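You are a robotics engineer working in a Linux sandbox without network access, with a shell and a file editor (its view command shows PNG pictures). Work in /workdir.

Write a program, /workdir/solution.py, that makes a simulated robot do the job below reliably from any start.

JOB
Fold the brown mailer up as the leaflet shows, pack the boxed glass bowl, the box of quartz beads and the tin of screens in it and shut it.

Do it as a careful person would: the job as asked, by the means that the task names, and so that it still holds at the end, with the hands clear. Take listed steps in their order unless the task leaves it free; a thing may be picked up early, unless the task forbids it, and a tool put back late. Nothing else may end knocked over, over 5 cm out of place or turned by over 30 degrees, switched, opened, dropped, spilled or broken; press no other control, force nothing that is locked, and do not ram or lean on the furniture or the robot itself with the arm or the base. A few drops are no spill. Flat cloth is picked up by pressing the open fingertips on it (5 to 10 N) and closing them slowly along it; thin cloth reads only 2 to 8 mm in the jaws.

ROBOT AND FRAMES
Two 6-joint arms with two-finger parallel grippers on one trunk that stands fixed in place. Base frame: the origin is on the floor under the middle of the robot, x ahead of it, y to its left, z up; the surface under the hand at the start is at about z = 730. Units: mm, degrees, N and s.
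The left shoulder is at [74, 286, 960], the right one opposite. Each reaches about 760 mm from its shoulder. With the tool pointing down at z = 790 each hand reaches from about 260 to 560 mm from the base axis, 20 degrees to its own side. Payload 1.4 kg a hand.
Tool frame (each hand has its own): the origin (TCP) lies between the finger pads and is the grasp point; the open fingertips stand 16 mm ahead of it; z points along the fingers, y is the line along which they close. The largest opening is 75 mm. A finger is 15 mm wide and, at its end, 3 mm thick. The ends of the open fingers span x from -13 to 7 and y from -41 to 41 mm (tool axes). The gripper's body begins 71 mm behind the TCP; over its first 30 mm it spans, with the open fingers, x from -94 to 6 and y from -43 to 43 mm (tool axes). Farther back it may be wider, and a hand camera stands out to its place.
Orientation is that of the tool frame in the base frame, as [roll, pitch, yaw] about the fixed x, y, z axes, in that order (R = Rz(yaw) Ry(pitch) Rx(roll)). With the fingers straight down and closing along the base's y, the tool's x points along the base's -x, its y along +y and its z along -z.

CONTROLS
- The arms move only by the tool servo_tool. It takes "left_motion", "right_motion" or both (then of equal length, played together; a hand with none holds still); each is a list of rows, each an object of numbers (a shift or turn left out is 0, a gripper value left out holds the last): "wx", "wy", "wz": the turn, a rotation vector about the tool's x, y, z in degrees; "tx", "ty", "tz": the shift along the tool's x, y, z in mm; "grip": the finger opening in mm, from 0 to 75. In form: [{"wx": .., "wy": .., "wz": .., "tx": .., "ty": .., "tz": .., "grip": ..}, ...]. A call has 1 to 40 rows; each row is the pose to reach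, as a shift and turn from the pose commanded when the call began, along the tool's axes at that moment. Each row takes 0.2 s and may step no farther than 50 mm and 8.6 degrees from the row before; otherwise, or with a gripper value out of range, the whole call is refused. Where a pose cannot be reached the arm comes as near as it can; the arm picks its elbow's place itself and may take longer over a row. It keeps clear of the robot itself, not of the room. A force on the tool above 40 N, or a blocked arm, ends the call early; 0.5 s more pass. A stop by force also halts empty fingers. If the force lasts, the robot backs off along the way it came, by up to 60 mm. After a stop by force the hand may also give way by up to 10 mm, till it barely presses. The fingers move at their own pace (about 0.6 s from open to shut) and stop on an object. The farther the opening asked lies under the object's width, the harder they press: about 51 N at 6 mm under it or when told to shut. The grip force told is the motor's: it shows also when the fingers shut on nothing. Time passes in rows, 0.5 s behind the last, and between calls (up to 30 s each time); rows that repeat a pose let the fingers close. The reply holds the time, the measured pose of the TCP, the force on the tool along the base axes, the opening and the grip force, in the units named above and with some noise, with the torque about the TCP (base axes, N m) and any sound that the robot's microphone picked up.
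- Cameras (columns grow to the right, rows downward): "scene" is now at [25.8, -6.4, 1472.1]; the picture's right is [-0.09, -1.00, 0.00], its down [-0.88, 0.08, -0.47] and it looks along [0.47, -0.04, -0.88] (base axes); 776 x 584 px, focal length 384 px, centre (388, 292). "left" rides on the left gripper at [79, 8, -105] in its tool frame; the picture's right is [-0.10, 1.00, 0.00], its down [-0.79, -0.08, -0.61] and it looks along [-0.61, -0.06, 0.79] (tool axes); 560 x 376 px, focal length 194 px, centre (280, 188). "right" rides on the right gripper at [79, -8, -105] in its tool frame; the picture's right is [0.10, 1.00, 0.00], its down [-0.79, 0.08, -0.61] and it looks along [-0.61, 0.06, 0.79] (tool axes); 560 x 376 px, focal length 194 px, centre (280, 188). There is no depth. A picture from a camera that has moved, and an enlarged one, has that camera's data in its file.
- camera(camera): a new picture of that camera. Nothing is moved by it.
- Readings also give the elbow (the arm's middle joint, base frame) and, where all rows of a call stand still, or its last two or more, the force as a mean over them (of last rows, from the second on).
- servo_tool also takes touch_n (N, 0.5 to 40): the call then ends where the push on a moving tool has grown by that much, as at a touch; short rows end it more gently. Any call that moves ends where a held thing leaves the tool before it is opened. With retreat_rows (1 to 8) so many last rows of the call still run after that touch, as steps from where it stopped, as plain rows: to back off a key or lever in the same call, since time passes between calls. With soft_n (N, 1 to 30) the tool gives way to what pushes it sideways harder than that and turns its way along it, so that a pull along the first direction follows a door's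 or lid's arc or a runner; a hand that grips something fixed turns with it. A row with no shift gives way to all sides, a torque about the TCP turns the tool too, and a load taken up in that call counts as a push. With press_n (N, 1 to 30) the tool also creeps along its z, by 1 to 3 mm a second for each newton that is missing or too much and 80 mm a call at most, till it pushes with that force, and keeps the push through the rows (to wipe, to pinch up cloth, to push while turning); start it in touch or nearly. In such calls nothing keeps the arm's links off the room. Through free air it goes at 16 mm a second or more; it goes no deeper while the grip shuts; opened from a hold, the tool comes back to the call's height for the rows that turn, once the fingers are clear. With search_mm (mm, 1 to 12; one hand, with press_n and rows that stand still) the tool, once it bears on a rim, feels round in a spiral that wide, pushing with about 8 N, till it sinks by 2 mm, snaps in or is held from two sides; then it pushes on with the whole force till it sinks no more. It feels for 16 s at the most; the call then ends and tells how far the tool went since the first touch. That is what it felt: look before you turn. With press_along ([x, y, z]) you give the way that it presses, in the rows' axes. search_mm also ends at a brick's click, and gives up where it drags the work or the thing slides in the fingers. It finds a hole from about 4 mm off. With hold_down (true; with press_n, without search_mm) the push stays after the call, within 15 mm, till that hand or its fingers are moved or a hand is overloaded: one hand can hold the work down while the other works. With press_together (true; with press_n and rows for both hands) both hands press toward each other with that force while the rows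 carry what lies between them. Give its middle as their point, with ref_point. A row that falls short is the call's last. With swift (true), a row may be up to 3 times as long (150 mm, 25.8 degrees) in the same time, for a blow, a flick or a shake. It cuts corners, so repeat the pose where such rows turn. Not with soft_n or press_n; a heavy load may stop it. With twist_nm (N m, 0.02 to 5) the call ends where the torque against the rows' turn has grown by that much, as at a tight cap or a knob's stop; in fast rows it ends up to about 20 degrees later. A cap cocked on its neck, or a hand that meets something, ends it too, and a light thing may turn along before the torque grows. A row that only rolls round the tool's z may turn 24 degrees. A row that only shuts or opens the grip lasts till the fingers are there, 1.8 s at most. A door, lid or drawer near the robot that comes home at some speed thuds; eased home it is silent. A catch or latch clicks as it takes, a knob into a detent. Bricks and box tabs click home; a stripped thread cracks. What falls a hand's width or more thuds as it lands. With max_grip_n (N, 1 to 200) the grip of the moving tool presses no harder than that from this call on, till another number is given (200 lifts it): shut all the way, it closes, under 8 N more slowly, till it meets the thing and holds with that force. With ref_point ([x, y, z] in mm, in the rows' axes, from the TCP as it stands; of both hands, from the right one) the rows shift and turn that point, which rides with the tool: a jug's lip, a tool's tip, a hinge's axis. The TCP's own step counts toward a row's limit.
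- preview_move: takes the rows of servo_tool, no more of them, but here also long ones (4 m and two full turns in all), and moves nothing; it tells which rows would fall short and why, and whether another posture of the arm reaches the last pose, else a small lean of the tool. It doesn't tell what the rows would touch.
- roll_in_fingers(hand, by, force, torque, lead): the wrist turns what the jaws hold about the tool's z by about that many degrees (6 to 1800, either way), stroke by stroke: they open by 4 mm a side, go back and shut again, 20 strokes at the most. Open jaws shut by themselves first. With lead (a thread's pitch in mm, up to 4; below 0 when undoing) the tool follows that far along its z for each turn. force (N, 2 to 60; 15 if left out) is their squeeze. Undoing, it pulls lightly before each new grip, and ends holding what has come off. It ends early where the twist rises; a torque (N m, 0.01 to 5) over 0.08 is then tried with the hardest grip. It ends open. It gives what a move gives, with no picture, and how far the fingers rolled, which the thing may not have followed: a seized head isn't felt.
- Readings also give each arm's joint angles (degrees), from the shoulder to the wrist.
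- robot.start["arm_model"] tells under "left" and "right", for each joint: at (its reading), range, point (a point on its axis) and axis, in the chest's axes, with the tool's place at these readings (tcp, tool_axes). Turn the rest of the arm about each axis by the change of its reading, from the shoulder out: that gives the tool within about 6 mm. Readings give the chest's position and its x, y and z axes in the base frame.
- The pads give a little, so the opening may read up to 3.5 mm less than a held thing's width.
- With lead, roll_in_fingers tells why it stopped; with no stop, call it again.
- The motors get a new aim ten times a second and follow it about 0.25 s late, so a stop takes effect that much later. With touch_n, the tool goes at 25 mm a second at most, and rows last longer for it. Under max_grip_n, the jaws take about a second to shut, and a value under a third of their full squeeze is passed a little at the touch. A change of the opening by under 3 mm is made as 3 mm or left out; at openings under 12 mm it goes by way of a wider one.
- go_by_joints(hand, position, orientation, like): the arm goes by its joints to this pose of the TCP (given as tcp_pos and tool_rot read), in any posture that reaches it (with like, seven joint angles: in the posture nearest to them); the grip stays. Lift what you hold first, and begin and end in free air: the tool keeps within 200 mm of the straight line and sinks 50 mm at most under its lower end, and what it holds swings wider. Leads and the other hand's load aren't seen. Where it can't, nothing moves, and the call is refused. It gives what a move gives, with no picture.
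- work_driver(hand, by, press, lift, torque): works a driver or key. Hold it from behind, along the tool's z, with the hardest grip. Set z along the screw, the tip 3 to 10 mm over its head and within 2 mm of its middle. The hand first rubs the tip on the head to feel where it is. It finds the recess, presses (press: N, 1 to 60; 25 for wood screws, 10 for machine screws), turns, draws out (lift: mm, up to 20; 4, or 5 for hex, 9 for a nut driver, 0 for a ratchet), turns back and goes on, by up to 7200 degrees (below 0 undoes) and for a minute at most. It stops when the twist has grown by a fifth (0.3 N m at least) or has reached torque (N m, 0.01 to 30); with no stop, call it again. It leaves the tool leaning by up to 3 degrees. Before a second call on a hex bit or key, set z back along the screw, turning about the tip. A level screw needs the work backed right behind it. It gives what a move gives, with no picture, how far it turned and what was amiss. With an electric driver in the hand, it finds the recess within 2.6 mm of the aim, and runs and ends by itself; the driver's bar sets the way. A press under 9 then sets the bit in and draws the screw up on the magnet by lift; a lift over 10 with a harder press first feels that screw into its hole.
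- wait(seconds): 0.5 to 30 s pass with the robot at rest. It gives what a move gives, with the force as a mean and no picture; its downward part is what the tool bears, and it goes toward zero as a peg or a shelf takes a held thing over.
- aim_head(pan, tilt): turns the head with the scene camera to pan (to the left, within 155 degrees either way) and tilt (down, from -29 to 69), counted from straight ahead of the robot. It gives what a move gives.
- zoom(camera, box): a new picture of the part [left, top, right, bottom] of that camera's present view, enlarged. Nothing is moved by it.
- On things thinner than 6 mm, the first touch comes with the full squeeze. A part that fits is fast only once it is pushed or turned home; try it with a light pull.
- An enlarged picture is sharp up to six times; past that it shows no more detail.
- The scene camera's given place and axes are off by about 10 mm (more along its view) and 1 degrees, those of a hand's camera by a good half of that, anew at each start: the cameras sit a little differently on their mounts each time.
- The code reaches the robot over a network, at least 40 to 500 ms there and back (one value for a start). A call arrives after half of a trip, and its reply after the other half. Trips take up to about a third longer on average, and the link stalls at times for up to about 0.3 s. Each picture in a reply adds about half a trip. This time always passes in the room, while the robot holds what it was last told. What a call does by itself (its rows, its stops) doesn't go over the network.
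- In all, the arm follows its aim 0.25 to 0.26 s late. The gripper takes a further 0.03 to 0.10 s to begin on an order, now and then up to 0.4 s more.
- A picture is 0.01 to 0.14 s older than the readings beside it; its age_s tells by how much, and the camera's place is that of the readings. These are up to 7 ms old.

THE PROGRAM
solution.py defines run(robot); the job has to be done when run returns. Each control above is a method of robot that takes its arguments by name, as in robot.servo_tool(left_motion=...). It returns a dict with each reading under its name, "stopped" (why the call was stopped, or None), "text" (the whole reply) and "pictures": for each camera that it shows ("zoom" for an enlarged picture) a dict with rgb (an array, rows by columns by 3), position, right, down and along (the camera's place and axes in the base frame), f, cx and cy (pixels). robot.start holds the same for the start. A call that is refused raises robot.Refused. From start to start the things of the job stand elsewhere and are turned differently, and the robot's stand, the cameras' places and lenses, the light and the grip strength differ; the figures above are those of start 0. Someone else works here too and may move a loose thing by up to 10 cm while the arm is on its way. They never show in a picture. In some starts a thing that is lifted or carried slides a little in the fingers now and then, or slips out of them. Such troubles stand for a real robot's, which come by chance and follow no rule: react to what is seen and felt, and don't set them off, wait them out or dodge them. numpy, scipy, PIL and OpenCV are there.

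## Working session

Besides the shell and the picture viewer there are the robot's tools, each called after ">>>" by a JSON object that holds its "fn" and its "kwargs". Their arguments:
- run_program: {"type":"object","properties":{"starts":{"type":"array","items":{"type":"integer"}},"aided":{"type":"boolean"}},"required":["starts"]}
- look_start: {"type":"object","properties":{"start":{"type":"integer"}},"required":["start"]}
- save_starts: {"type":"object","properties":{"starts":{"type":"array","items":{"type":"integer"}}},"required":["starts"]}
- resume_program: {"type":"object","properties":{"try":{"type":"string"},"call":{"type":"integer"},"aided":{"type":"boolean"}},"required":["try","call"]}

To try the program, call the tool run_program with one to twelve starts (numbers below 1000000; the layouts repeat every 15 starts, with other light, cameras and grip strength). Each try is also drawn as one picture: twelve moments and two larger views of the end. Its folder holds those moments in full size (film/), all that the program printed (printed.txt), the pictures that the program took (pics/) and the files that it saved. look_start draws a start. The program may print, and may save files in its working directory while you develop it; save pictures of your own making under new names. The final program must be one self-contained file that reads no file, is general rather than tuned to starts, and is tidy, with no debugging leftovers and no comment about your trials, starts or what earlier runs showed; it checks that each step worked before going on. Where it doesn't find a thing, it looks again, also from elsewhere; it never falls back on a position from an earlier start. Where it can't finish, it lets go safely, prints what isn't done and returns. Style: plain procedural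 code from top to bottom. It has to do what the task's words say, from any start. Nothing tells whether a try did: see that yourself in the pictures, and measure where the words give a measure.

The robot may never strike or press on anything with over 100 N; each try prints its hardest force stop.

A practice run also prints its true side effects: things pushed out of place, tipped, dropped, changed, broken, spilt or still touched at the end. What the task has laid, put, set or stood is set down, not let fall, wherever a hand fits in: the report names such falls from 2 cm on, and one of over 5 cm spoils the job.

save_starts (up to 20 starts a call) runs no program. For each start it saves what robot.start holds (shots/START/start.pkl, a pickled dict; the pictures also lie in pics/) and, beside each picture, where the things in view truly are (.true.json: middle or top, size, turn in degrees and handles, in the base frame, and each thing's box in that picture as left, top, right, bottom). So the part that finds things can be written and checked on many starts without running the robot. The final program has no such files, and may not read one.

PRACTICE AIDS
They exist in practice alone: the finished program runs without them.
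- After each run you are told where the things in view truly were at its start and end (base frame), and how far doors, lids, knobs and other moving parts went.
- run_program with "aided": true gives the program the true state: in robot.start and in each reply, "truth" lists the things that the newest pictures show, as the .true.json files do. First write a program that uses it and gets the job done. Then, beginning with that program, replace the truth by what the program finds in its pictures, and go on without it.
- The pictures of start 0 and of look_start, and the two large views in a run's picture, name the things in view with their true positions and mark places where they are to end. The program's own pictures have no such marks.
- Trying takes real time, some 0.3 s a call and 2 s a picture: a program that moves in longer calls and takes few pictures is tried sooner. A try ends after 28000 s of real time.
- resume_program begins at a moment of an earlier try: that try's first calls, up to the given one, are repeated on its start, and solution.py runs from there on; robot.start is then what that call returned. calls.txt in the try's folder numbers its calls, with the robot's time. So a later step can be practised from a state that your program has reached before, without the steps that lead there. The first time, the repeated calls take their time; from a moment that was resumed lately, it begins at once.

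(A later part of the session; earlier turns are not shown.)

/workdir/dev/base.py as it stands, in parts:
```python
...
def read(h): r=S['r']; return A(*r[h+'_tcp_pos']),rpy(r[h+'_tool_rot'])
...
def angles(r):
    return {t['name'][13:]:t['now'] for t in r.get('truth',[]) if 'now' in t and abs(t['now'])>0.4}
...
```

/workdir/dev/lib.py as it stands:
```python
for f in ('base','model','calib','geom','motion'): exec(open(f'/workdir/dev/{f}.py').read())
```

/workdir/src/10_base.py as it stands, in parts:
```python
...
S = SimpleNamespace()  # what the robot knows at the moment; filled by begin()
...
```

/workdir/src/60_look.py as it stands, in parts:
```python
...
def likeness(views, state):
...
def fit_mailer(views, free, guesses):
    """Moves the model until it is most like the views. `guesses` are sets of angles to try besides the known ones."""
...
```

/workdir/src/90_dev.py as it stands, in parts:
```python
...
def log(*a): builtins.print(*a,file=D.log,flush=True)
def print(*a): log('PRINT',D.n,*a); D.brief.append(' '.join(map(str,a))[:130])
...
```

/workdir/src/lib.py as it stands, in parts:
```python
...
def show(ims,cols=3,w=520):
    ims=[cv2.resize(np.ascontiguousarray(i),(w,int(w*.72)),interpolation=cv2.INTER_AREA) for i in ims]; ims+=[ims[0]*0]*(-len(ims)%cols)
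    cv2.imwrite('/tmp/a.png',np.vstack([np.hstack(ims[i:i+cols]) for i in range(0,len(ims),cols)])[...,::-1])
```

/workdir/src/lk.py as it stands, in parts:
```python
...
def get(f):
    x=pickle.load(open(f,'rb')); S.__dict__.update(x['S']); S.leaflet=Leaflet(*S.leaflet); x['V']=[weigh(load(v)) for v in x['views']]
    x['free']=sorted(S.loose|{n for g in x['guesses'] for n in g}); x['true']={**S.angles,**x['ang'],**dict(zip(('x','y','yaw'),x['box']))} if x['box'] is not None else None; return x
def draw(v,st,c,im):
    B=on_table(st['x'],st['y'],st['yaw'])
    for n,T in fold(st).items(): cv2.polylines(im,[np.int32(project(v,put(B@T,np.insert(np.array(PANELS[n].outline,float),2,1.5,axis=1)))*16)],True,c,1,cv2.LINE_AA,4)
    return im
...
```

```bash
cd /workdir; cat src/60_look.py; cat src/sum.py
```

```text
# ---------------------------------------------------------------------------------------------- watching the mailer

def cut_edges():
    """For each panel, points on the middle of its cut edges and their normals."""
    edges = {}
    for name, panel in PANELS.items():
        points, normals = border(panel.outline, 4)
        free = depth_in_blank(points + normals * .6) < 0
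        edges[name] = np.insert(points[free], 2, CARD / 2, axis=1), np.insert(normals[free], 2, 0, axis=1)
    return edges


CUT_EDGES = cut_edges()
PANEL_SOLIDS = {name: np.array([(*p, z) for z in (0, CARD) for p in panel.outline]) for name, panel in PANELS.items()}
PANEL_BOUNDS = np.array([(np.min(p.outline, axis=0), np.max(p.outline, axis=0)) for p in PANELS.values()])
DEGREES_PER_MM = {'back': .35, 'lid': .45, 'left outer': .6, 'right outer': .6}


def arms_in(view):
    mask = np.zeros(view.card.shape, 'u1')
    for hand in HANDS:
        balls = present_balls(hand)
        depths = (balls[:, :3] - view.camera[:3, 3]) @ view.camera[:3, 2]
        for pixel, depth, radius in zip(project(view, balls[:, :3]), depths, balls[:, 3]):
            if depth > 45 and np.abs(pixel).max() < 5000:
                cv2.circle(mask, (int(pixel[0]), int(pixel[1])), int((radius * 1.15 + 3) * view.f / depth), 1, -1)
    return mask > 0


def leaflet_in(view):
    """The pixels that have the leaflet, with its brown drawings, behind them."""
    mask, half = np.zeros(view.card.shape, 'u1'), S.leaflet.width / 2
    corners = put(S.leaflet.frame, [(0, half, 0), (0, -half, 0), (193, -half, 265), (193, half, 265)])
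    if ((corners - view.camera[:3, 3]) @ view.camera[:3, 2]).min() > 50:
        cv2.fillConvexPoly(mask, np.int32(project(view, corners)), 1)
    return mask > 0


def weigh(view):
    """Adds to a view how much each pixel speaks for card, and for one of its dark, fluted cut edges."""
    view.scale = np.linalg.norm(S.box[:3, 3] - view.camera[:3, 3]) / view.f
    brightness = view.rgb[..., 0]
    evidence = np.clip((view.red + .02) / .1, -1, 1)
    evidence[(view.red > -.12) & ((view.blue > -.1) | (view.blue < -.7))] = -.3
    on_leaflet = leaflet_in(view)
    evidence[on_leaflet] = np.minimum(evidence[on_leaflet], 0)
    view.open = ~arms_in(view)
    view.evidence = evidence * np.where(view.open | (view.card + view.mat > 0), 1, 0).astype('f4')
    kernel = np.ones((2 * round(3 / view.scale) + 1,) * 2, 'u1')
    around = cv2.morphologyEx(brightness, cv2.MORPH_CLOSE, kernel)
    fluted = np.clip((1 - brightness / around) / .3, 0, 1) * (cv2.blur(view.card, kernel.shape) > .3)
    view.fluted = (cv2.GaussianBlur(fluted, (0, 0), 1 / view.scale) - .15) * view.open
    return view


def silhouette(view, frames):
    mask = np.zeros(view.card.shape, 'u1')
    for name, T in frames.items():
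        corners = np.int32(np.clip(project(view, put(T, PANEL_SOLIDS[name])), -4000, 4000) * 16)
        cv2.fillConvexPoly(mask, cv2.convexHull(corners), 1, shift=4)
    return mask


def edge_support(view, frames):
    """The length of the cut edges in sight that the picture bears out, less the length that it doesn't."""
    points = np.vstack([put(T, CUT_EDGES[name][0]) for name, T in frames.items()])
    normals = np.vstack([CUT_EDGES[name][1] @ T[:3, :3].T for name, T in frames.items()])
    eye = view.camera[:3, 3]
    facing = np.clip(((eye - points) * normals).sum(axis=1) / np.linalg.norm(eye - points, axis=1) / .3, 0, 1)
    points, facing = points[facing > 0], facing[facing > 0]
    stack = np.array(list(frames.values()))
    local = (np.r_[[eye], points] - stack[:, None, :3, 3]) @ stack[:, :3, :3] - (0, 0, CARD / 2)
    eyes, local = local[:, :1], local[:, 1:]
    crossing = local + (eyes - local) * (local[..., 2:] / (local[..., 2:] - eyes[..., 2:] + 1e-9))
    hidden = ((local[..., 2] * eyes[..., 2] < 0) & (np.abs(local[..., 2]) > 1)
              & ((crossing[..., :2] > PANEL_BOUNDS[:, :1]) & (crossing[..., :2] < PANEL_BOUNDS[:, 1:])).all(axis=2))
    return 4 * (sample(view.fluted, project(view, points)) * facing)[~hidden.any(axis=0)].sum()


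def likeness(views, state):
    box = on_table(state['x'], state['y'], state['yaw'])
    frames = {name: box @ T for name, T in fold(state).items()}
    total = 0
    for view in views:
        mask = silhouette(view, frames)
        total += cv2.mean(view.evidence, mask)[0] * cv2.countNonZero(mask) * view.scale ** 2
        total += 8 * edge_support(view, frames)
    return total


def fit_mailer(views, free, guesses):
    """Moves the model until it is most like the views. `guesses` are sets of angles to try besides the known ones."""
    state = {**S.angles, **dict(zip(('x', 'y', 'yaw'), place_of(S.box)))}
    scales = {'x': 1, 'y': 1, 'yaw': .35, **{name: DEGREES_PER_MM.get(name, 1) for name in free}}
    guessed = {name for guess in guesses for name in guess}

    def merit(trial):
        changes = {name: abs(trial[name] - S.angles[name]) for name in free}
        return likeness(views, trial) - sum(.7 * change if name in guessed else 2 * change + .3 * change ** 2
                                            for name, change in changes.items())

    def best_of(state, options):
        return max([state] + [{**state, **option} for option in options], key=merit)

    def climb(state, names, steps):
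        best = merit(state)
        for step in steps:
            for _ in range(6):
                before = best
                for name, sign in itertools.product(names, (1, -1)):
                    trial = {**state, name: state[name] + sign * step * scales[name]}
                    value = merit(trial)
                    if value > best:
                        state, best = trial, value
                if best == before:
                    break
        return state

    state = climb(best_of(state, guesses), ['x', 'y', 'yaw'] + ['back'] * ('back' in free), (18, 6, 2))
    for names in {tuple(guess) for guess in guesses}:
        state = best_of(state, [guess for guess in guesses if tuple(guess) == names])
    for name in free:
        state = best_of(state, [{name: state[name] + change * scales[name]} for change in range(-14, 15, 2)])
    return climb(state, list(scales), (2, 1, .5))


def misfit(view):
    """The share of the model's outline that holds mat in the view."""
    mask = silhouette(view, {name: S.box @ T for name, T in fold(S.angles).items()})
    rim = (cv2.erode(mask, np.ones((5, 5), 'u1')) > cv2.erode(mask, np.ones((25, 25), 'u1'))) & view.open
    return 1 - view.card[rim].mean() if rim.sum() > 1000 else 1


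def angles_between(name, low, high):
    return [{name: angle} for angle in np.arange(low, high + .1, 2.5)]


def look(guesses=(), hands=()):
    """Finds where the mailer lies and how far its loose panels stand, from a new picture."""
    free = sorted(S.loose | {name for guess in guesses for name in guess})
    for margin in (35, 130, 260):
        before = S.box
        dots = np.vstack([mailer_dots(S.box, {**S.angles, **guess})[::15] for guess in [{}, *guesses[::8]]])
        views = [close_view(np.r_[dots + (margin, margin, 0), dots - (margin, margin, 0)])]
        views = [weigh(view) for view in views + [hand_view(hand) for hand in hands]]
        state = fit_mailer(views, free, guesses)
        S.box = on_table(state['x'], state['y'], state['yaw'])
        S.angles.update({name: state[name] for name in free})
        if misfit(views[0]) < .2 and np.linalg.norm((S.box - before)[:, 3]) < margin:
            return
    raise Trouble('the mailer does not look as it should')


# ---------------------------------------------------------------------------------------------- the three things

def item_colour(view, name):
    if name == 'boxed glass bowl':
        return (view.red > .1) & (view.blue > .3)
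    if name == 'box of quartz beads':
        return (view.red < -.55) & (view.blue > -.12)
    return (view.blue < -.75) & (view.red > -.15)


def item_in(view, name, near=None):
    """An item's place (x, y, yaw) by its coloured sides and white label, or None."""
    item = ITEMS[name]
    colour = item_colour(view, name)
    pixels = np.argwhere(colour)[:, ::-1]
    points = back_project(view, pixels, TABLE + item.height * .7)
    low, high = S.table.min(axis=0) - 20, S.table.max(axis=0) + 20
    keep = ((points[:, :2] > low) & (points[:, :2] < high)).all(axis=1) & (leaflet_gap(points) > 5)
    if near is not None:
        keep &= np.linalg.norm(points[:, :2] - near[:2], axis=1) < 170
    pixels, points = pixels[keep], points[keep]
    if len(points) < 12:
        return None
    some = points[::len(points) // 200 + 1]
    together = np.linalg.norm(points - some[(cdist(some, some) < 45).sum(axis=1).argmax()], axis=1) < 75
    middle = (points[together].min(axis=0) + points[together].max(axis=0)) / 2
    around = np.zeros(colour.shape, 'u1')
    ring = [(*middle[:2], TABLE + item.height) + heading(a) * item.length * .9 for a in range(0, 360, 20)]
    cv2.fillPoly(around, [np.int32(project(view, ring))], 1)
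    grey = (around > 0) & (np.abs(view.red) < .12) & (view.blue > -.3) & (view.blue < .25)
    pale = grey & (view.rgb[..., 1] > .5 * np.percentile(np.r_[view.rgb[grey, 1], 0], 90))
    count, labels, stats, _ = cv2.connectedComponentsWithStats(pale.astype('u1'), connectivity=4)
    found = []
    for i in 1 + np.flatnonzero(stats[1:, cv2.CC_STAT_AREA] > 30):
        face = back_project(view, np.argwhere(labels == i)[:, ::-1], TABLE + item.height)
        centre, (a, b), yaw = cv2.minAreaRect(np.float32(face[:, :2]))
        found.append((np.hypot(max(a, b) - item.label[0], min(a, b) - item.label[1])
                      + np.linalg.norm(centre - middle[:2]) / 4, *centre, wrap(yaw if a > b else yaw + 90, 180)))
    return vec(*min(found)[1:]) if found and min(found)[0] < 16 else None


def table_view():
    return close_view(np.insert(S.table, 2, TABLE, axis=1))


def hides(hand, point):
    balls, eye = present_balls(hand), (S.scene_error @ S.overview.given)[:3, 3]
    return (np.linalg.norm(np.cross(balls[:, :3] - eye, unit(point - eye)), axis=1) - balls[:, 3]).min() < 32


def find_item(name):
    """Looks for an item where it lay, then all over the table, then with the hands out of the way."""
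    for attempt in range(4):
        if attempt == 2:
            for hand in HANDS:
                park(hand)
        place = S.items.get(name) if attempt == 0 else item_in(table_view(), name)
        for _ in range(2):
            if place is not None:
                near, middle = place, vec(*place[:2], TABLE + 15)
                for hand in HANDS:
                    if hides(hand, middle):
                        park(hand)
                place = item_in(close_view(middle + [(110, 110, 0), (-110, -110, 0)]), name, near)
                if place is not None and np.linalg.norm((place - near)[:2]) < 25:
                    S.items[name] = place
                    return place
    raise Trouble(f'the {name} is not in sight')
import sys,glob,re
run=sys.argv[1]; mode=sys.argv[2] if len(sys.argv)>2 else 'bad'
for f in sorted(glob.glob(f'/workdir/runs/{run}_*/log.txt')):
    L=open(f).read().split('\n'); print('==',f.split('/')[3], 'looks',sum(l.startswith('LOOK') for l in L),'wrong',sum('WRONG' in l for l in L)); what=''
    for l in L:
        if l.startswith('STEP'): what=' '.join(l.split(' clock')[0].split()[2:])
        if mode=='bad' and (l.startswith(('STOP','REFUSED','PRINT','THING','Trace')) or (l.startswith('TRY') and not l.startswith('TRY 1') and 'back wall' not in l)): print('  ',re.sub(r' +',' ',l)[:150])
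        if mode=='look' and 'WRONG' in l: print('  ',what[:22],re.sub(r' +',' ',l[5:].replace('WRONG ',''))[:150])
        if mode not in('bad','look') and re.search(mode,l): print('  ',re.sub(r' +',' ',l)[:150])
```

```bash
cd /workdir; python3 src/sum.py 090 look 2>&1 | cut -c1-200; sed -n 1,125p src/90_dev.py | cut -c1-200 | head -130
```

```text
== 090_start30 looks 23 wrong 4
   raise the front wall 7 187 e [-0.3 -0.1 0.8] front=88-21 back=74+1 Lfe=-16+7 Rfe=-16+7 1s 
   raise the front wall 8 202 e [ 0.2 -0.1 0.8] front=90-23 back=74+1 Lfe=-24+9 Rfe=-24+10 1s 
   lock the left side wal 15 344 e [0.8 0.1 0.5] front=89-1 back=89+1 Lfe=90-2 Lbe=90-7 Lo=90+0 Lt=89+1 Li=91+12 1s 
   shut the lid 23 476 e [ 1. 0.7 -0.1] lid=91-3 tuck=89-1 Lw=91-6 Rw=91-11 1s 
== 090_start31 looks 25 wrong 2
   lock the left side wal 17 349 e [ 2. 0.3 -0.7] front=89-2 back=89+1 Lfe=90-3 Lbe=90-8 Lo=90+0 Lt=90+2 Li=90+12 1s 
   shut the lid 25 482 e [-0.1 0.4 -0.1] lid=91-3 tuck=89-1 Lw=91-10 Rw=91-8 1s 
== 090_start32 looks 23 wrong 3
   lock the right side wa 14 320 e [-0.4 0.6 0.1] front=88+0 back=90+0 Lfe=86-0 Lbe=81+0 Lo=15+0 Rfe=90+8 Rbe=90+5 Ro=90+0 Rt=87+3 Ri=92+6 1s 
   lock the left side wal 15 342 e [0.3 1. 0.4] front=89-1 back=89+1 Lfe=90-4 Lbe=90-7 Lo=90+0 Lt=90-0 Li=89+14 1s 
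   shut the lid 23 475 e [0.1 1. 0.5] lid=91-3 tuck=89-1 Lw=91-8 Rw=91-10 1s 
== 090_start33 looks 26 wrong 3
   crease the front wall 10 221 e [-0.2 0.4 -0.1] front=26-1 back=82-8 Lw=11-11 1s 
   lock the left side wal 18 369 e [0.1 0.8 0.4] front=89-0 back=89+1 Lfe=90-4 Lbe=90-7 Lo=90+1 Lt=91-1 Li=88+15 Lw=9-9 1s 
   shut the lid 26 503 e [-0.2 0.7 -0.2] lid=91-3 tuck=89-4 Lw=91-11 Rw=92-8 2s 
== 090_start34 looks 26 wrong 3
   raise the front wall 11 243 e [0.3 0.8 0.4] front=88-22 back=72+1 Lfe=-17+8 Rfe=-17+8 1s 
   lock the left side wal 18 382 e [0.9 0.7 0. ] front=89-1 back=89+1 Lfe=90-4 Lbe=90-7 Lo=90+1 Lt=91-1 Li=89+16 1s 
   shut the lid 26 515 e [1.1 1.1 0.4] lid=91-3 tuck=89+5 Lw=90-8 Rw=91-10 1s 
== 090_start35 looks 21 wrong 2
   lock the left side wal 13 308 e [ 2.6 -0.6 -0.4] front=89-2 back=89+1 Lfe=90-2 Lbe=90-8 Lo=90+0 Lt=89-0 Li=90+15 1s 
   shut the lid 21 448 e [ 1. -1.1 -0.4] lid=91-3 tuck=89+1 Lw=91-9 Rw=91-9 1s 
== 090_start36 looks 21 wrong 2
   lock the left side wal 13 307 e [ 2.4 -0.6 0. ] front=89-3 back=89+2 Lfe=90-2 Lbe=90-8 Lo=90+0 Lt=90+2 Li=89+14 2s 
   shut the lid 21 441 e [-0.3 -0.8 -1.1] lid=91-3 tuck=89+3 Lw=91-10 Rw=91-8 1s 
== 090_start39 looks 24 wrong 4
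   raise the front wall 8 201 e [-0.5 0.7 0. ] front=86-19 back=72+1 Lfe=-10+4 Rfe=-10+4 1s 
   raise the front wall 9 215 e [-0.8 0.7 0. ] front=90-22 back=72+1 Lfe=-22+10 Rfe=-22+12 0s 
   lock the left side wal 16 353 e [ 0. 1.1 -0.6] front=89-1 back=89+1 Lfe=90-3 Lbe=90-7 Lo=90+0 Lt=89+1 Li=90+15 1s 
   shut the lid 24 487 e [-0.7 1.5 -0.5] lid=91-3 tuck=89+7 Lw=91-9 Rw=91-10 2s 
== 090_start40 looks 21 wrong 2
   lock the left side wal 13 317 e [2.7 0.2 0.3] front=89-2 back=89+2 Lfe=90-3 Lbe=90-8 Lo=90+0 Lt=90+2 Li=89+14 2s 
   shut the lid 21 450 e [1.2 0.2 0. ] lid=91-3 tuck=89+7 Lw=90-10 Rw=91-6 1s 
== 090_start41 looks 22 wrong 3
   crease the front wall 6 179 e [ 1.1 -0.5 0.4] front=0-0 back=76+5 lid=5-5 1s 
   lock the left side wal 14 333 e [ 3.5 -0.2 0.5] front=89-2 back=89+1 Lfe=90-4 Lbe=90-7 Lo=90+0 Lt=90-0 Li=89+15 1s 
   shut the lid 22 467 e [2. 0.2 0.3] lid=91-3 tuck=89-2 Lw=90-7 Rw=91-10 2s 
== 090_start43 looks 21 wrong 2
   lock the left side wal 13 314 e [1.7 0.6 0.8] front=89-1 back=89+1 Lfe=90-4 Lbe=90-6 Lo=90+0 Lt=89+1 Li=90+13 1s 
   shut the lid 21 449 e [2. 0.2 1. ] lid=91-3 tuck=89+1 Lw=91-9 Rw=91-9 2s 
== 090_start44 looks 20 wrong 2
   lock the left side wal 12 304 e [ 1.5 0. -0.3] front=89-2 back=89+1 Lfe=90-3 Lbe=90-7 Lo=90+1 Lt=89+2 Li=90+14 1s 
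   shut the lid 20 438 e [-0.7 0.7 -0.4] lid=91-3 tuck=89+7 Lw=91-9 Rw=91-9 1s 
# ================================================================ DEV ONLY
import pickle, time, traceback, sys, builtins, copy
DEV_LINE=sys._getframe().f_lineno
np.set_printoptions(precision=1,suppress=True,linewidth=200)
cv2.setNumThreads(1)
D=SimpleNamespace(n=0,ang={},box=None,told={},toldb=None,log=open('log.txt','w'),t0=time.time(),things={},T0=np.eye(4),looks=0,views=[],skip=None,brief=[],help=True,aided=False,stop=None)
def log(*a): builtins.print(*a,file=D.log,flush=True)
def print(*a): log('PRINT',D.n,*a); D.brief.append(' '.join(map(str,a))[:130])
NAMES={'front wall':'front','back wall':'back','lid':'lid','tuck flap':'tuck'}
for _h in HANDS: NAMES.update({f'{_h} {k}':f'{_h} {v}' for k,v in (('front ear','front ear'),('back ear','back ear'),('outer wall','outer'),('wall top','top'),('inner wall','inner'),('lid wing','wing'
def short(n): return n[0].upper()+''.join(w[0] for w in n.split()[1:]) if ' ' in n else n
def absorb(r):
    t={t['name']:t for t in r.get('truth',[])}; D.aided|=bool(t)
    D.ang.update({NAMES[k[13:]]:v['now'] for k,v in t.items() if 'now' in v and k[13:] in NAMES})
    if 'brown mailer' in t:
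        m=t['brown mailer']; pts=[((0,0),m['centre'])]+[(p,t['brown mailer '+n]['pivot']) for n,p in (('front wall',(-61.5,0)),('back wall',(61.5,0)),('left outer wall',(0,98)),('right outer wall',(0,
        y=m['yaw']+90; R=rotation((0,0,y))[:2,:2]; c=np.mean([np.array(q[:2])-R@p for p,q in pts],0)
        if len(pts)>3:
            a=np.array([p for p,q in pts],float); b=np.array([q[:2] for p,q in pts],float); a-=a.mean(0); b-=b.mean(0); y2=np.degrees(np.arctan2((a[:,0]*b[:,1]-a[:,1]*b[:,0]).sum(),(a*b).sum())); y+=n
        D.box=vec(*c,wrap(y)); D.tilt=m['tilt']
    for n in list(ITEMS)+['mailer leaflet']:
        if n in t:
            p=vec(*t[n]['centre'],t[n]['yaw'],t[n]['tilt']); o=D.things.get(n); D.things[n]=p
            if o is not None and np.linalg.norm((p-o)[:3])>3 and S.__dict__.get('carried')!=n and not(n in S.items and in_mailer(n)): log('THING MOVED',D.__dict__.get('seen '+n),D.n,n,o,p,site())
            D.__dict__['seen '+n]=D.n
def world(p): return place_of(D.T0@on_table(*p))
def site(k=3): return '<'.join([f'{f.name}:{f.lineno}' for f in traceback.extract_stack()[::-1] if f.filename.endswith('solution.py') and f.lineno<DEV_LINE and f.name not in ('call','play','go','swing
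_call=call
def call(name,**kw):
    try: r=_call(name,**kw)
    except Trouble as e: log('REFUSED',D.n,site(),str(e)[:200]); raise
    D.n+=1; absorb(r)
    ex=[l[:110] for l in r['text'].split('\n') if l and not l.startswith(('left_','right_','chest','head','clock','left joints','right joints','stops so','truth'))]
    if ex and name in('servo_tool','wait','go_by_joints'): log('   !',D.n,*ex)
    if r.get('stopped'): log('STOP',D.n,site(),r['stopped'][:70])
    return r
def state():
    ch={k:v for k,v in D.ang.items() if abs(v-D.told.get(k,0))>1.4}; D.told.update(ch); s=' '.join(f'{short(k)}={v:.0f}' for k,v in ch.items())
    if D.box is not None and (D.toldb is None or np.abs(D.box-D.toldb).max()>1.3): D.toldb=D.box; s+=f' box{world(D.box).round().astype(int)}'+(f't{D.tilt}' if D.tilt else '')
    return s
_go,_travel,_wait=go,travel,wait
def go(hand,*poses,**kw):
    room=min(joint_room(ideal_joints(hand,p,S.box)) for p in poses)
    try: _go(hand,*poses,**kw)
    finally:
        p=poses[-1]; log(D.n,site(1),hand[0],put(p.frame,p.tip).round().astype(int),'e',miss_of(hand,p).round().astype(int),'F',(S.box[:3,:3].T@S.reply[hand+'_ft_force']).round().astype(int),f'w{jaws(
def travel(hand,p):
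    t=time.process_time(); _travel(hand,p); s=state(); t=time.process_time()-t
    if s or t>3: log(D.n,'travel',site(2),hand[0],s,f'{t:.0f}s')
def wait(seconds):
    _wait(seconds); s=state()
    if s: log(D.n,'wait',s)
def keep(name,obj): pickle.dump(obj,open(name+'.pkl','wb'))
_develop=develop
def develop(picture,camera):
    v=_develop(picture,camera); v.raw={k:picture[k] for k in ('rgb','position','right','down','along','f','cx','cy')}; D.views=D.views[-5:]+[v]; return v
def light(v): return dict(raw={**v.raw,'rgb':cv2.imencode('.jpg',v.raw['rgb'],[cv2.IMWRITE_JPEG_QUALITY,97,cv2.IMWRITE_JPEG_SAMPLING_FACTOR,cv2.IMWRITE_JPEG_SAMPLING_FACTOR_444])[1]},camera=v.camera,j
def load(d):
    v=develop({**d['raw'],'rgb':cv2.imdecode(d['raw']['rgb'],1)},d['camera']); v.joints,v.mount=d['joints'],d['mount']; return v
def snap():
    s={k:copy.deepcopy(v) for k,v in S.__dict__.items() if k not in('robot','reply','views','start_view','overview','leaflet')}
    s.update(leaflet=tuple(S.leaflet),reply={k:v for k,v in S.reply.items() if k.startswith(HANDS)}); return s
_survey,_fit_errors,_look,_find_item,_achieve,_keep_at,_get_ready,_run,_hand_view=survey,fit_errors,look,find_item,achieve,keep_at,get_ready,run,hand_view
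def survey():
    _survey(); keep('overview',light(S.overview))
    if D.aided: D.T0=S.box@inverse(on_table(*D.box))
    log('SURVEY',place_of(S.box),D.box,'leaflet',put(S.leaflet.frame,(0,S.leaflet.width/2,0)),place_of(S.leaflet.frame)[2].round(),'table',S.table.min(0),S.table.max(0))
def fit_errors():
    B=S.box; t=time.process_time(); _fit_errors(); D.T0=S.box@inverse(B)@D.T0
    log('CALIB',D.n,[len(v) for v in S.views.values()],place_of(S.box),D.box,f'{time.process_time()-t:.0f}s')
def look(guesses=(),hands=()):
    before=snap(); t=time.process_time(); D.views=[]; bad=None
    try: _look(guesses,hands)
    except Trouble as e: bad=e
    t=time.process_time()-t; D.looks+=1; free=sorted(S.loose|{n for g in guesses for n in g})
    keep(f'look{D.looks:02d}',dict(S=before,views=[light(v) for v in D.views[:1+len(hands)]],guesses=guesses,box=world(D.box) if D.aided else None,ang=dict(D.ang),fit=(place_of(S.box),dict(S.angles)),
    if not D.aided:
        log('LOOK',D.looks,D.n,place_of(S.box),*[f'{short(k)}={S.angles[k]:.0f}' for k in free],f'{t:.0f}s',bad or '')
        if bad: raise bad
        return
    e=place_of(S.box)-world(D.box); ea={k:S.angles[k]-D.ang.get(k,0) for k in S.angles}
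    wrong=bad or np.abs(e/(3.5,3.5,1.7)).max()>1 or any(abs(ea[k])>(4 if k in('front','back','lid') else 7) for k in free)
    log('LOOK',D.looks,D.n,'WRONG' if wrong else 'ok','e',e,*[f'{short(k)}={D.ang.get(k,0):.0f}{v:+.0f}' for k,v in ea.items() if k in free or abs(v)>4],f'{t:.0f}s',bad or '')
    if wrong and D.help: S.box=on_table(*world(D.box)); S.angles.update({k:D.ang.get(k,0) for k in free})
    elif bad: raise bad
def item_err(name,p):
    e=p-world(D.things[name][[0,1,3]]); e[2]=wrap(e[2],180)*(name!='tin of screens'); return e
def find_item(name):
    p=_find_item(name); e=item_err(name,p) if name in D.things else None; log('ITEM',D.n,name,p,e)
    if e is not None and np.abs(e).max()>3.5:
        keep(f'item{D.n}',dict(S=snap(),view=light(D.views[-1]),name=name,true=p-e))
        if D.help: p=S.items[name]=p-e
    return p
_item_in=item_in
def item_in(view,name,near=None):
    p=_item_in(view,name,near)
    if getattr(view,'joints',None) is not None:
        log('HANDITEM',D.n,name,p,item_err(name,p) if p is not None and name in D.things else None); keep(f'hand{D.n}',dict(S=snap(),view=light(view),name=name,near=near,true=world(D.things[name][[0,1
    return p
_begin=begin
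def begin(robot):
    if not D.skip: return _begin(robot)
    S.robot,S.reply=robot,robot.start; S.__dict__.update(angles={n:0 for n in PANELS},loose=set())
def keep_at(*a):
    if not D.skip: _keep_at(*a)
def get_ready():
    if not D.skip: _get_ready()
_ear_push=ear_push
def ear_push(*a,**k): return None if D.skip else _ear_push(*a,**k)
def achieve(what,act,done,*a,**k):
    if D.skip:
        if what!=D.skip[1]: return
        c=pickle.load(open(f'/workdir/runs/{D.skip[0]}/at {what}.pkl','rb')); r=S.reply; S.__dict__.update(c['S']); S.reply=r; S.leaflet=Leaflet(*S.leaflet); D.__dict__.update(c['D']); D.skip=None
        S.overview=load(pickle.load(open(c['ov'],'rb')) if isinstance(c['ov'],str) else c['ov'])
    if what==D.stop: raise Unfinished('(dev stop) '+what)
    keep('at '+what,dict(S=snap(),D={k:D.__dict__[k] for k in('n','ang','box','things','T0','tilt') if k in D.__dict__},ov=light(S.overview)))
    D.what=what; n=[0]; log('STEP',D.n,what,f"clock {S.reply['clock']:.0f} real {time.time()-D.t0:.0f} cpu {time.process_time():.0f}",place_of(S.box))
    def act2(): n[0]+=1; log('TRY',n[0],what); act()
    _achieve(what,act2,done,*a,**k)
    if n[0]>1: D.brief.append(f'{what} x{n[0]}')
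def run(robot):
    try: _run(robot)
    except Exception: log(traceback.format_exc()); D.brief.append(traceback.format_exc()[-300:])
    log('END',D.n,f"clock {S.reply['clock']:.0f} real {time.time()-D.t0:.0f} cpu {time.process_time():.0f}",{short(k):round(v) for k,v in D.ang.items()})
    builtins.print(' | '.join(D.brief[-2:]))
```

```bash
cd /workdir; ls runs/090_start30 | head -30; grep -n "front wall" -A7 runs/090_start30/log.txt | cut -c1-230 | head -60
```

```text
at crease the front wall.pkl
at crease the left side wall.pkl
at crease the right side wall.pkl
at fold the left ears in.pkl
at fold the left wing.pkl
at fold the right ears in.pkl
at fold the right wing.pkl
at fold the tuck flap.pkl
at lock the left side wall.pkl
at lock the right side wall.pkl
at move the mailer.pkl
at pack the box of quartz beads.pkl
at pack the boxed glass bowl.pkl
at pack the tin of screens.pkl
at raise the back wall.pkl
at raise the front wall.pkl
at set the boxed glass bowl aside.pkl
at shut the lid.pkl
at slide the blank within reach.pkl
calls.txt
film
film.png
hand358.pkl
hand376.pkl
hand394.pkl
hand59.pkl
hand65.pkl
log.txt
look01.pkl
look02.pkl
59:STEP 152 crease the front wall clock 314 real 501 cpu 24 [384.1 128.8  12.2]
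60:TRY 1 crease the front wall
61-154 take_lid:1181 l [ 99  84 140] e [-3  3 -2] F [ 4  1 -2] w49.6  
62-155 take_lid:1182 l [ 96  84 141] e [ 0  2 -1] F [ 4  0 -1] w2.3  
63-LOOK 5 157 ok e [ 0.2 -0.3  0.1] front=0-0 back=81+2 0s 
64-158 travel hold_down:1151<break_front_crease:1404 r back=81 box[405 114   0] 0s
65-159 hold_down:1152 r [-73 -10   3] e [-1 -1  1] F [-2 -2  3] w0.0  
66-160 hold_down:1153 r [-73 -10   3] e [-2 -3 -4] F [-1  0 15] w0.0  
67-161 break_front_crease:1405 l [-54  84 220] e [-1  0 -3] F [ 5  4 -2] w2.3 Ro=2 front=49 back=72 lid=-2 box[383 115   1]t49 
--
76:STEP 172 raise the front wall clock 371 real 606 cpu 26 [407.  113.    1.4]
77:TRY 1 raise the front wall
78-175 hold_down:1152 l [ 7 -9  3] e [0 1 0] F [-1  1  2] w0.0  
79-176 hold_down:1153 l [ 7 -9  3] e [-1  3 -3] F [-3  3 18] w0.0  
80-177 raise_front_wall:1431 r [-134  -62    6] e [0 0 1] F [0 0 3] w0.0  
81-179 raise_front_wall:1432 r [-20 -62  29] e [ 3 -4 -1] F [-5 -3 16] w0.0 Rfe=-26 Ro=0 front=146 Lfe=-26 Lo=0 box[409 112   2] 
82-180 wait Rfe=-32 front=148 Lfe=-32
83-181 raise_front_wall:1434 r [-92 -92  99] e [0 1 0] F [ 2  4 -3] w0.0 Rfe=-16 front=88 Lfe=-16 
84-183 lift_off:1157 l [ 7 -9 10] e [ 1  0 -2] F [-1  1 -2] w0.0  
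--
87:TRY 2 raise the front wall
88-190 hold_down:1152 l [ 7 -9  3] e [1 0 0] F [1 0 2] w0.0  
89-191 hold_down:1153 l [ 7 -9  3] e [ 0  3 -2] F [-2  2 16] w0.0  
90-192 raise_front_wall:1431 r [-102  -62   45] e [0 1 2] F [0 0 2] w0.0  
91-194 raise_front_wall:1432 r [-20 -62  29] e [ 1 -6 -3] F [-7 -2 13] w0.0 Rfe=-36 front=149 Lfe=-36 
92-195 wait Rfe=-46 front=151 Lfe=-46
93-196 raise_front_wall:1434 r [-92 -92  99] e [1 1 0] F [ 2  3 -2] w0.0 Rfe=-24 front=90 Lfe=-24 
94-198 lift_off:1157 l [ 7 -9 10] e [ 0  1 -2] F [ 4 -1 -4] w0.0  
--
97:TRY 3 raise the front wall
98-205 hold_down:1152 l [ 7 -9  3] e [0 3 1] F [0 0 2] w0.0  
99-206 hold_down:1153 l [ 7 -9  3] e [-1  4 -3] F [ 0  3 21] w0.0  
100-207 raise_front_wall:1431 r [-102  -62   45] e [-1 -1  2] F [-1  0  3] w0.0  
101-209 raise_front_wall:1432 r [-20 -62  29] e [ 2 -7 -4] F [-5 -2 11] w0.0 Rfe=-44 front=151 Lfe=-44 
102-210 wait Rfe=-48 Lfe=-48
103-211 raise_front_wall:1434 r [-92 -92  99] e [ 1 -1 -1] F [ 2  3 -1] w0.0 Rfe=-26 front=91 Lfe=-26 
104-213 lift_off:1157 l [ 7 -9 10] e [ 1  1 -1] F [-1  1 -4] w0.0  
```

```bash
cd /workdir; cat src/lk.py; cat src/lkall.py; cat src/lib.py; for s in 30 31 32 33 34 35 36 39 40 41 43 44; do grep -h -A14 "TRY 1 raise the front" runs/090_start$s/log.txt | grep -m1 LOOK | cut -c1-150; done
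```

```text
exec(open('/workdir/src/lib.py').read())
def get(f):
    x=pickle.load(open(f,'rb')); S.__dict__.update(x['S']); S.leaflet=Leaflet(*S.leaflet); x['V']=[weigh(load(v)) for v in x['views']]
    x['free']=sorted(S.loose|{n for g in x['guesses'] for n in g}); x['true']={**S.angles,**x['ang'],**dict(zip(('x','y','yaw'),x['box']))} if x['box'] is not None else None; return x
def draw(v,st,c,im):
    B=on_table(st['x'],st['y'],st['yaw'])
    for n,T in fold(st).items(): cv2.polylines(im,[np.int32(project(v,put(B@T,np.insert(np.array(PANELS[n].outline,float),2,1.5,axis=1)))*16)],True,c,1,cv2.LINE_AA,4)
    return im
def short(n): return n[0].upper()+''.join(w[0] for w in n.split()[1:]) if ' ' in n else n
exec(open('/workdir/src/lk.py').read())
cv2.setNumThreads(1)
pat=sys.argv[1]; part=int(sys.argv[2]); n=bad=0; t0=time.time()
for f in sorted(glob.glob(f'/workdir/runs/{pat}/look*.pkl'))[part::2]:
    x=get(f)
    if x['true'] is None or not (x['free'] or x['guesses']): continue
    st=fit_mailer(x['V'],x['free'],x['guesses']); T=x['true']; n+=1
    e={k:st[k]-T[k] for k in ['x','y','yaw']+x['free']}
    w={k:v for k,v in e.items() if abs(v)>(3.5 if k in 'xy' else 1.7 if k=='yaw' else 4 if k in('front','back') else 10 if k[-3:] in('top','ner','uck') else 7.5)}
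    if w: bad+=1; print(f[14:-4].replace('start',''),(x['what'] or '')[:24],*[f'{short(k)}={T[k]:.0f}{v:+.0f}(k{S.angles.get(k,0):.0f})' for k,v in w.items()],flush=True)
print(n,bad,round((time.time()-t0)/n,1))
import glob,time,pickle,json,sys
for f in sorted(glob.glob('/workdir/src/[1-8]*.py')): exec(compile(open(f).read(),f,'exec'))
np.set_printoptions(precision=1,suppress=True,linewidth=200)
def load(d):
    raw={**d['raw'],'rgb':cv2.imdecode(d['raw']['rgb'],1)}; v=develop(raw,d['camera']); v.joints,v.mount,v.raw=d['joints'],d['mount'],raw; return v
def show(ims,cols=3,w=520):
    ims=[cv2.resize(np.ascontiguousarray(i),(w,int(w*.72)),interpolation=cv2.INTER_AREA) for i in ims]; ims+=[ims[0]*0]*(-len(ims)%cols)
    cv2.imwrite('/tmp/a.png',np.vstack([np.hstack(ims[i:i+cols]) for i in range(0,len(ims),cols)])[...,::-1])
LOOK 7 187 WRONG e [-0.3 -0.1  0.8] front=88-21 back=74+1 Lfe=-16+7 Rfe=-16+7 1s 
LOOK 8 197 ok e [ 0.2  0.1 -0.2] front=89-0 back=73+1 Lfe=-18+1 Rfe=-18-0 1s 
LOOK 9 218 ok e [ 0.1  0.6 -0.3] front=88-1 back=71+1 Lfe=-16+0 Rfe=-16+0 1s 
LOOK 12 245 ok e [-0.   0.8  0.4] front=90-0 back=72+2 Lfe=-23+1 Lw=9-9 Rfe=-23-0 1s 
LOOK 11 243 WRONG e [0.3 0.8 0.4] front=88-22 back=72+1 Lfe=-17+8 Rfe=-17+8 1s 
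LOOK 7 184 ok e [ 1.2 -0.9 -0.7] front=87-1 back=71+1 Lfe=-13+1 Rfe=-13+0 1s 
LOOK 7 182 ok e [ 0.4 -0.6 -1. ] front=88-2 back=73+2 Lfe=-17-1 Rfe=-17+1 1s 
LOOK 8 201 WRONG e [-0.5  0.7  0. ] front=86-19 back=72+1 Lfe=-10+4 Rfe=-10+4 1s 
LOOK 7 191 ok e [0.7 0.1 0.3] front=88-1 back=74+1 Lfe=-17+1 Rfe=-17+1 1s 
LOOK 8 209 ok e [ 1.5 -0.5 -0.1] front=89-1 back=74+2 Lfe=-18+0 Rfe=-18+1 1s 
LOOK 7 190 ok e [ 1.  -0.   0.1] front=84-1 back=71+1 Lfe=-4+0 Rfe=-4-0 1s 
LOOK 6 180 ok e [ 0.6 -0.3 -0.3] front=90-2 back=75+2 Lfe=-22-0 Rfe=-22+1 1s 
```

```bash
cd /workdir; cat > /tmp/v.py <<'E'
exec(open('/workdir/src/lk.py').read())
ims=[]
for f in ['090_start30/look07','090_start34/look11','090_start39/look08']:
    x=get(f'/workdir/runs/{f}.pkl'); v=x['V'][0]
    st=fit_mailer(x['V'],x['free'],x['guesses']); T=x['true']
    print({k:S.angles[k] for k in x['free']},{k:round(st[k]) for k in x['free']},likeness(x['V'],st),likeness(x['V'],T))
    for fr in (60,67,75,82,88):
        print(fr,[round(likeness(x['V'],{**st,'front':fr,'left front ear':e,'right front ear':e})) for e in (0,-5,-9,-13,-17,-21)])
    im=v.raw['rgb'].copy(); draw(v,st,(255,0,0),im); ims.append(im)
    ims.append(v.raw['rgb'])
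show(ims,2,700)
E
python3 /tmp/v.py
```

```text
{'back': np.float64(75.87499999999999), 'front': 85, 'left front ear': 0, 'right front ear': 0} {'back': 75, 'front': 67, 'left front ear': -8, 'right front ear': -8} 103132.51795525632 102088.85792429489
60 [100402, 100260, 99789, 99340, 99024, 99060]
67 [102770, 103045, 103130, 102989, 102545, 102234]
75 [102132, 102400, 102585, 102616, 102277, 101893]
82 [102170, 102414, 102701, 102781, 102537, 102231]
88 [102768, 102953, 103236, 103540, 103536, 103102]
{'back': np.float64(75.75000000000001), 'front': 85, 'left front ear': 0, 'right front ear': 0} {'back': 74, 'front': 66, 'left front ear': -8, 'right front ear': -9} 95236.9957751734 94816.36998423595
60 [92790, 92737, 92374, 91863, 91447, 91373]
67 [94790, 95072, 95192, 95186, 94782, 94391]
75 [94290, 94605, 94800, 94939, 94658, 94274]
82 [94325, 94596, 94900, 95052, 94912, 94607]
88 [95072, 95264, 95542, 95853, 96153, 95682]
{'back': np.float64(76.27500000000002), 'front': 85, 'left front ear': 0, 'right front ear': 0} {'back': 74, 'front': 68, 'left front ear': -6, 'right front ear': -6} 100566.4551432941 99976.67921266102
60 [97526, 97071, 96679, 96383, 96411, 96471]
67 [100286, 100533, 100433, 99965, 99695, 99541]
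75 [99605, 99830, 99854, 99546, 99212, 98870]
82 [99691, 100003, 100059, 99731, 99425, 99126]
88 [99779, 99983, 100230, 100247, 99904, 99562]
```

View /tmp/a.png

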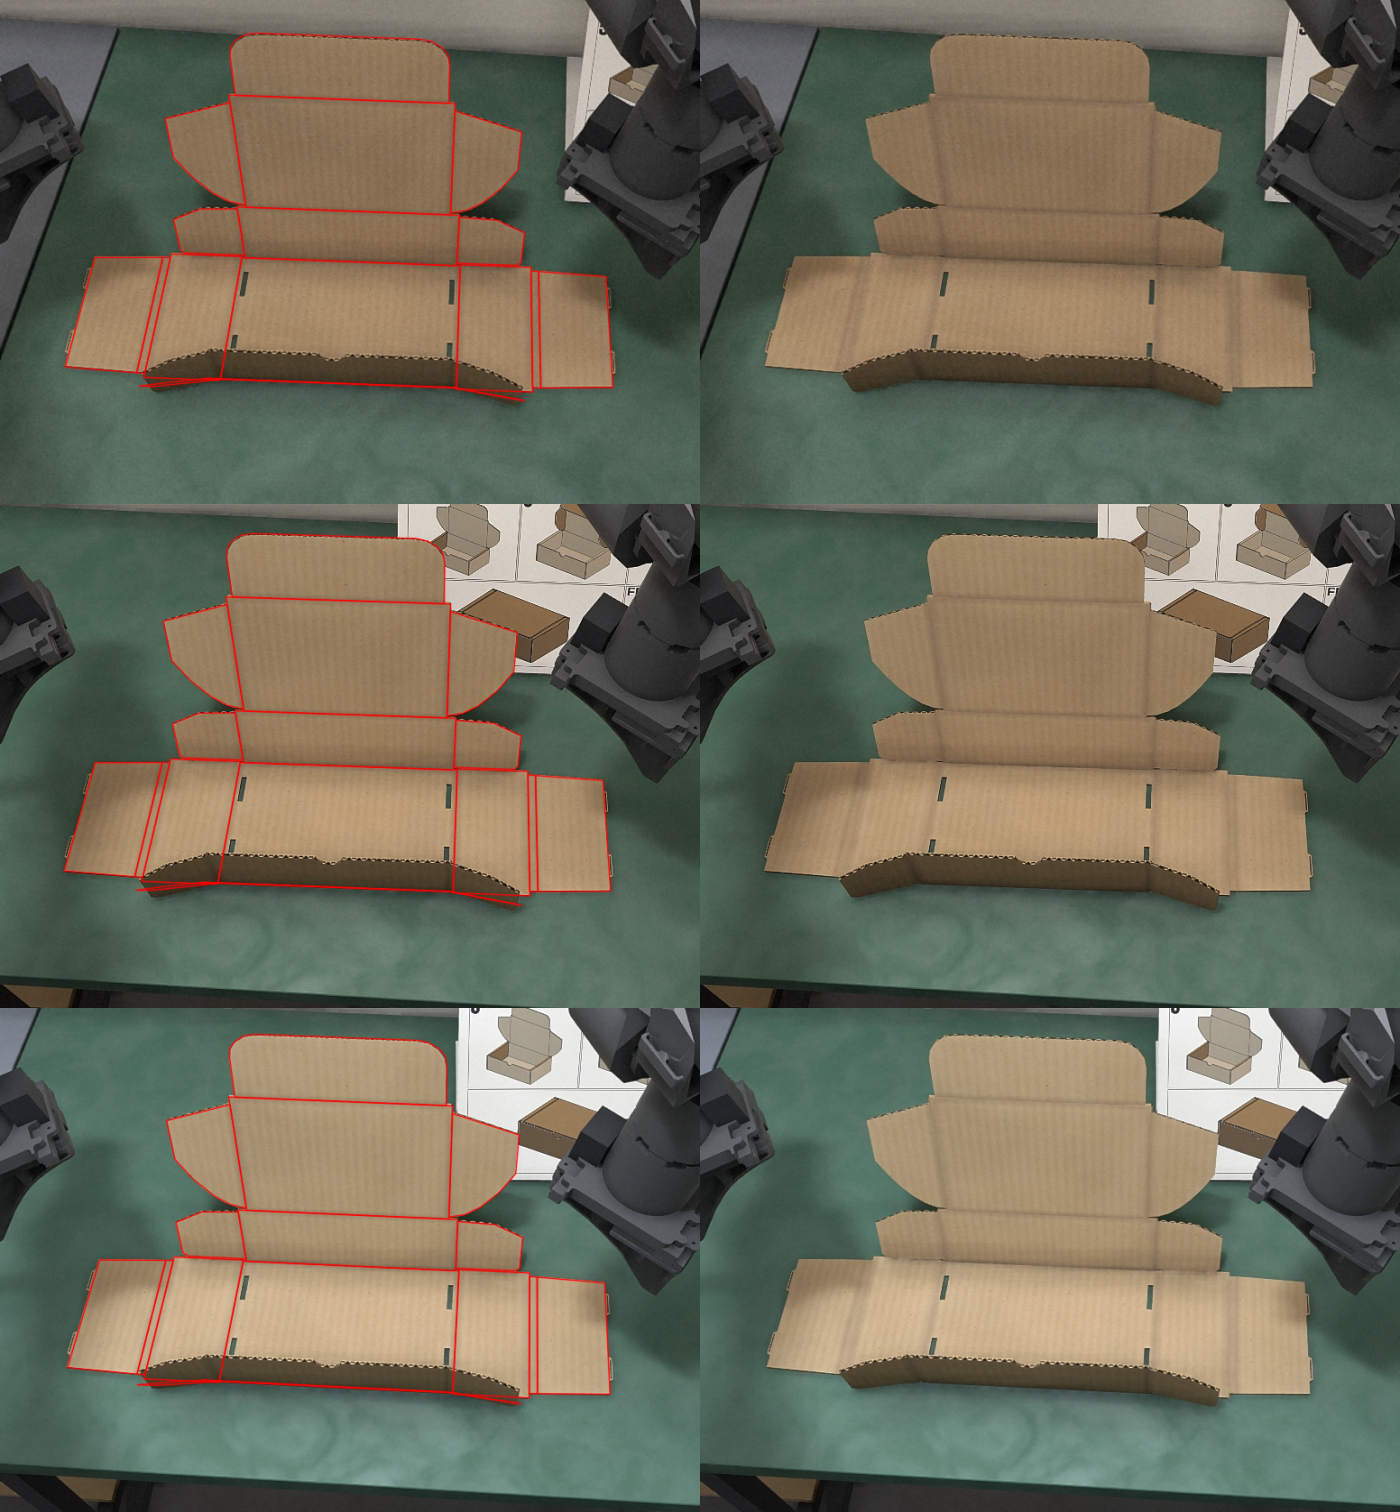

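```bash
cd /workdir; cat > /tmp/v.py <<'E'
exec(open('/workdir/src/lk.py').read())
ims=[]
for f in ['090_start39/look08','090_start30/look13']:
    x=get(f'/workdir/runs/{f}.pkl'); v=x['V'][0]
    print(v.scale,v.card.shape,x['what'])
    L=np.log(v.rgb[...,0])
    k=2*round(2/v.scale)+1
    e=np.sqrt(np.maximum(cv2.cornerMinEigenVal(L,k),0))/v.scale
    print(np.percentile(e[v.card>0],[10,50,90,99,99.9]))
    g=lambda a:np.dstack([np.uint8(np.clip(a,0,1)*255)]*3)
    c=(slice(250,480),slice(120,620))
    ims+=[v.raw['rgb'][c],g(v.fluted+.15)[c],g(e/.06)[c]]
ims=[cv2.resize(i,None,fx=1.5,fy=1.5) for i in ims]
cv2.imwrite('/tmp/a.png',np.hstack([np.vstack(ims[:3]),np.vstack(ims[3:])])[...,::-1])
E
python3 /tmp/v.py
```

```text
0.7916307071859646 (584, 776) raise the front wall
[0.  0.  0.  0.2 0.3]
0.6964614869963361 (584, 776) crease the right side wall
[0.  0.  0.  0.2 0.4]
```

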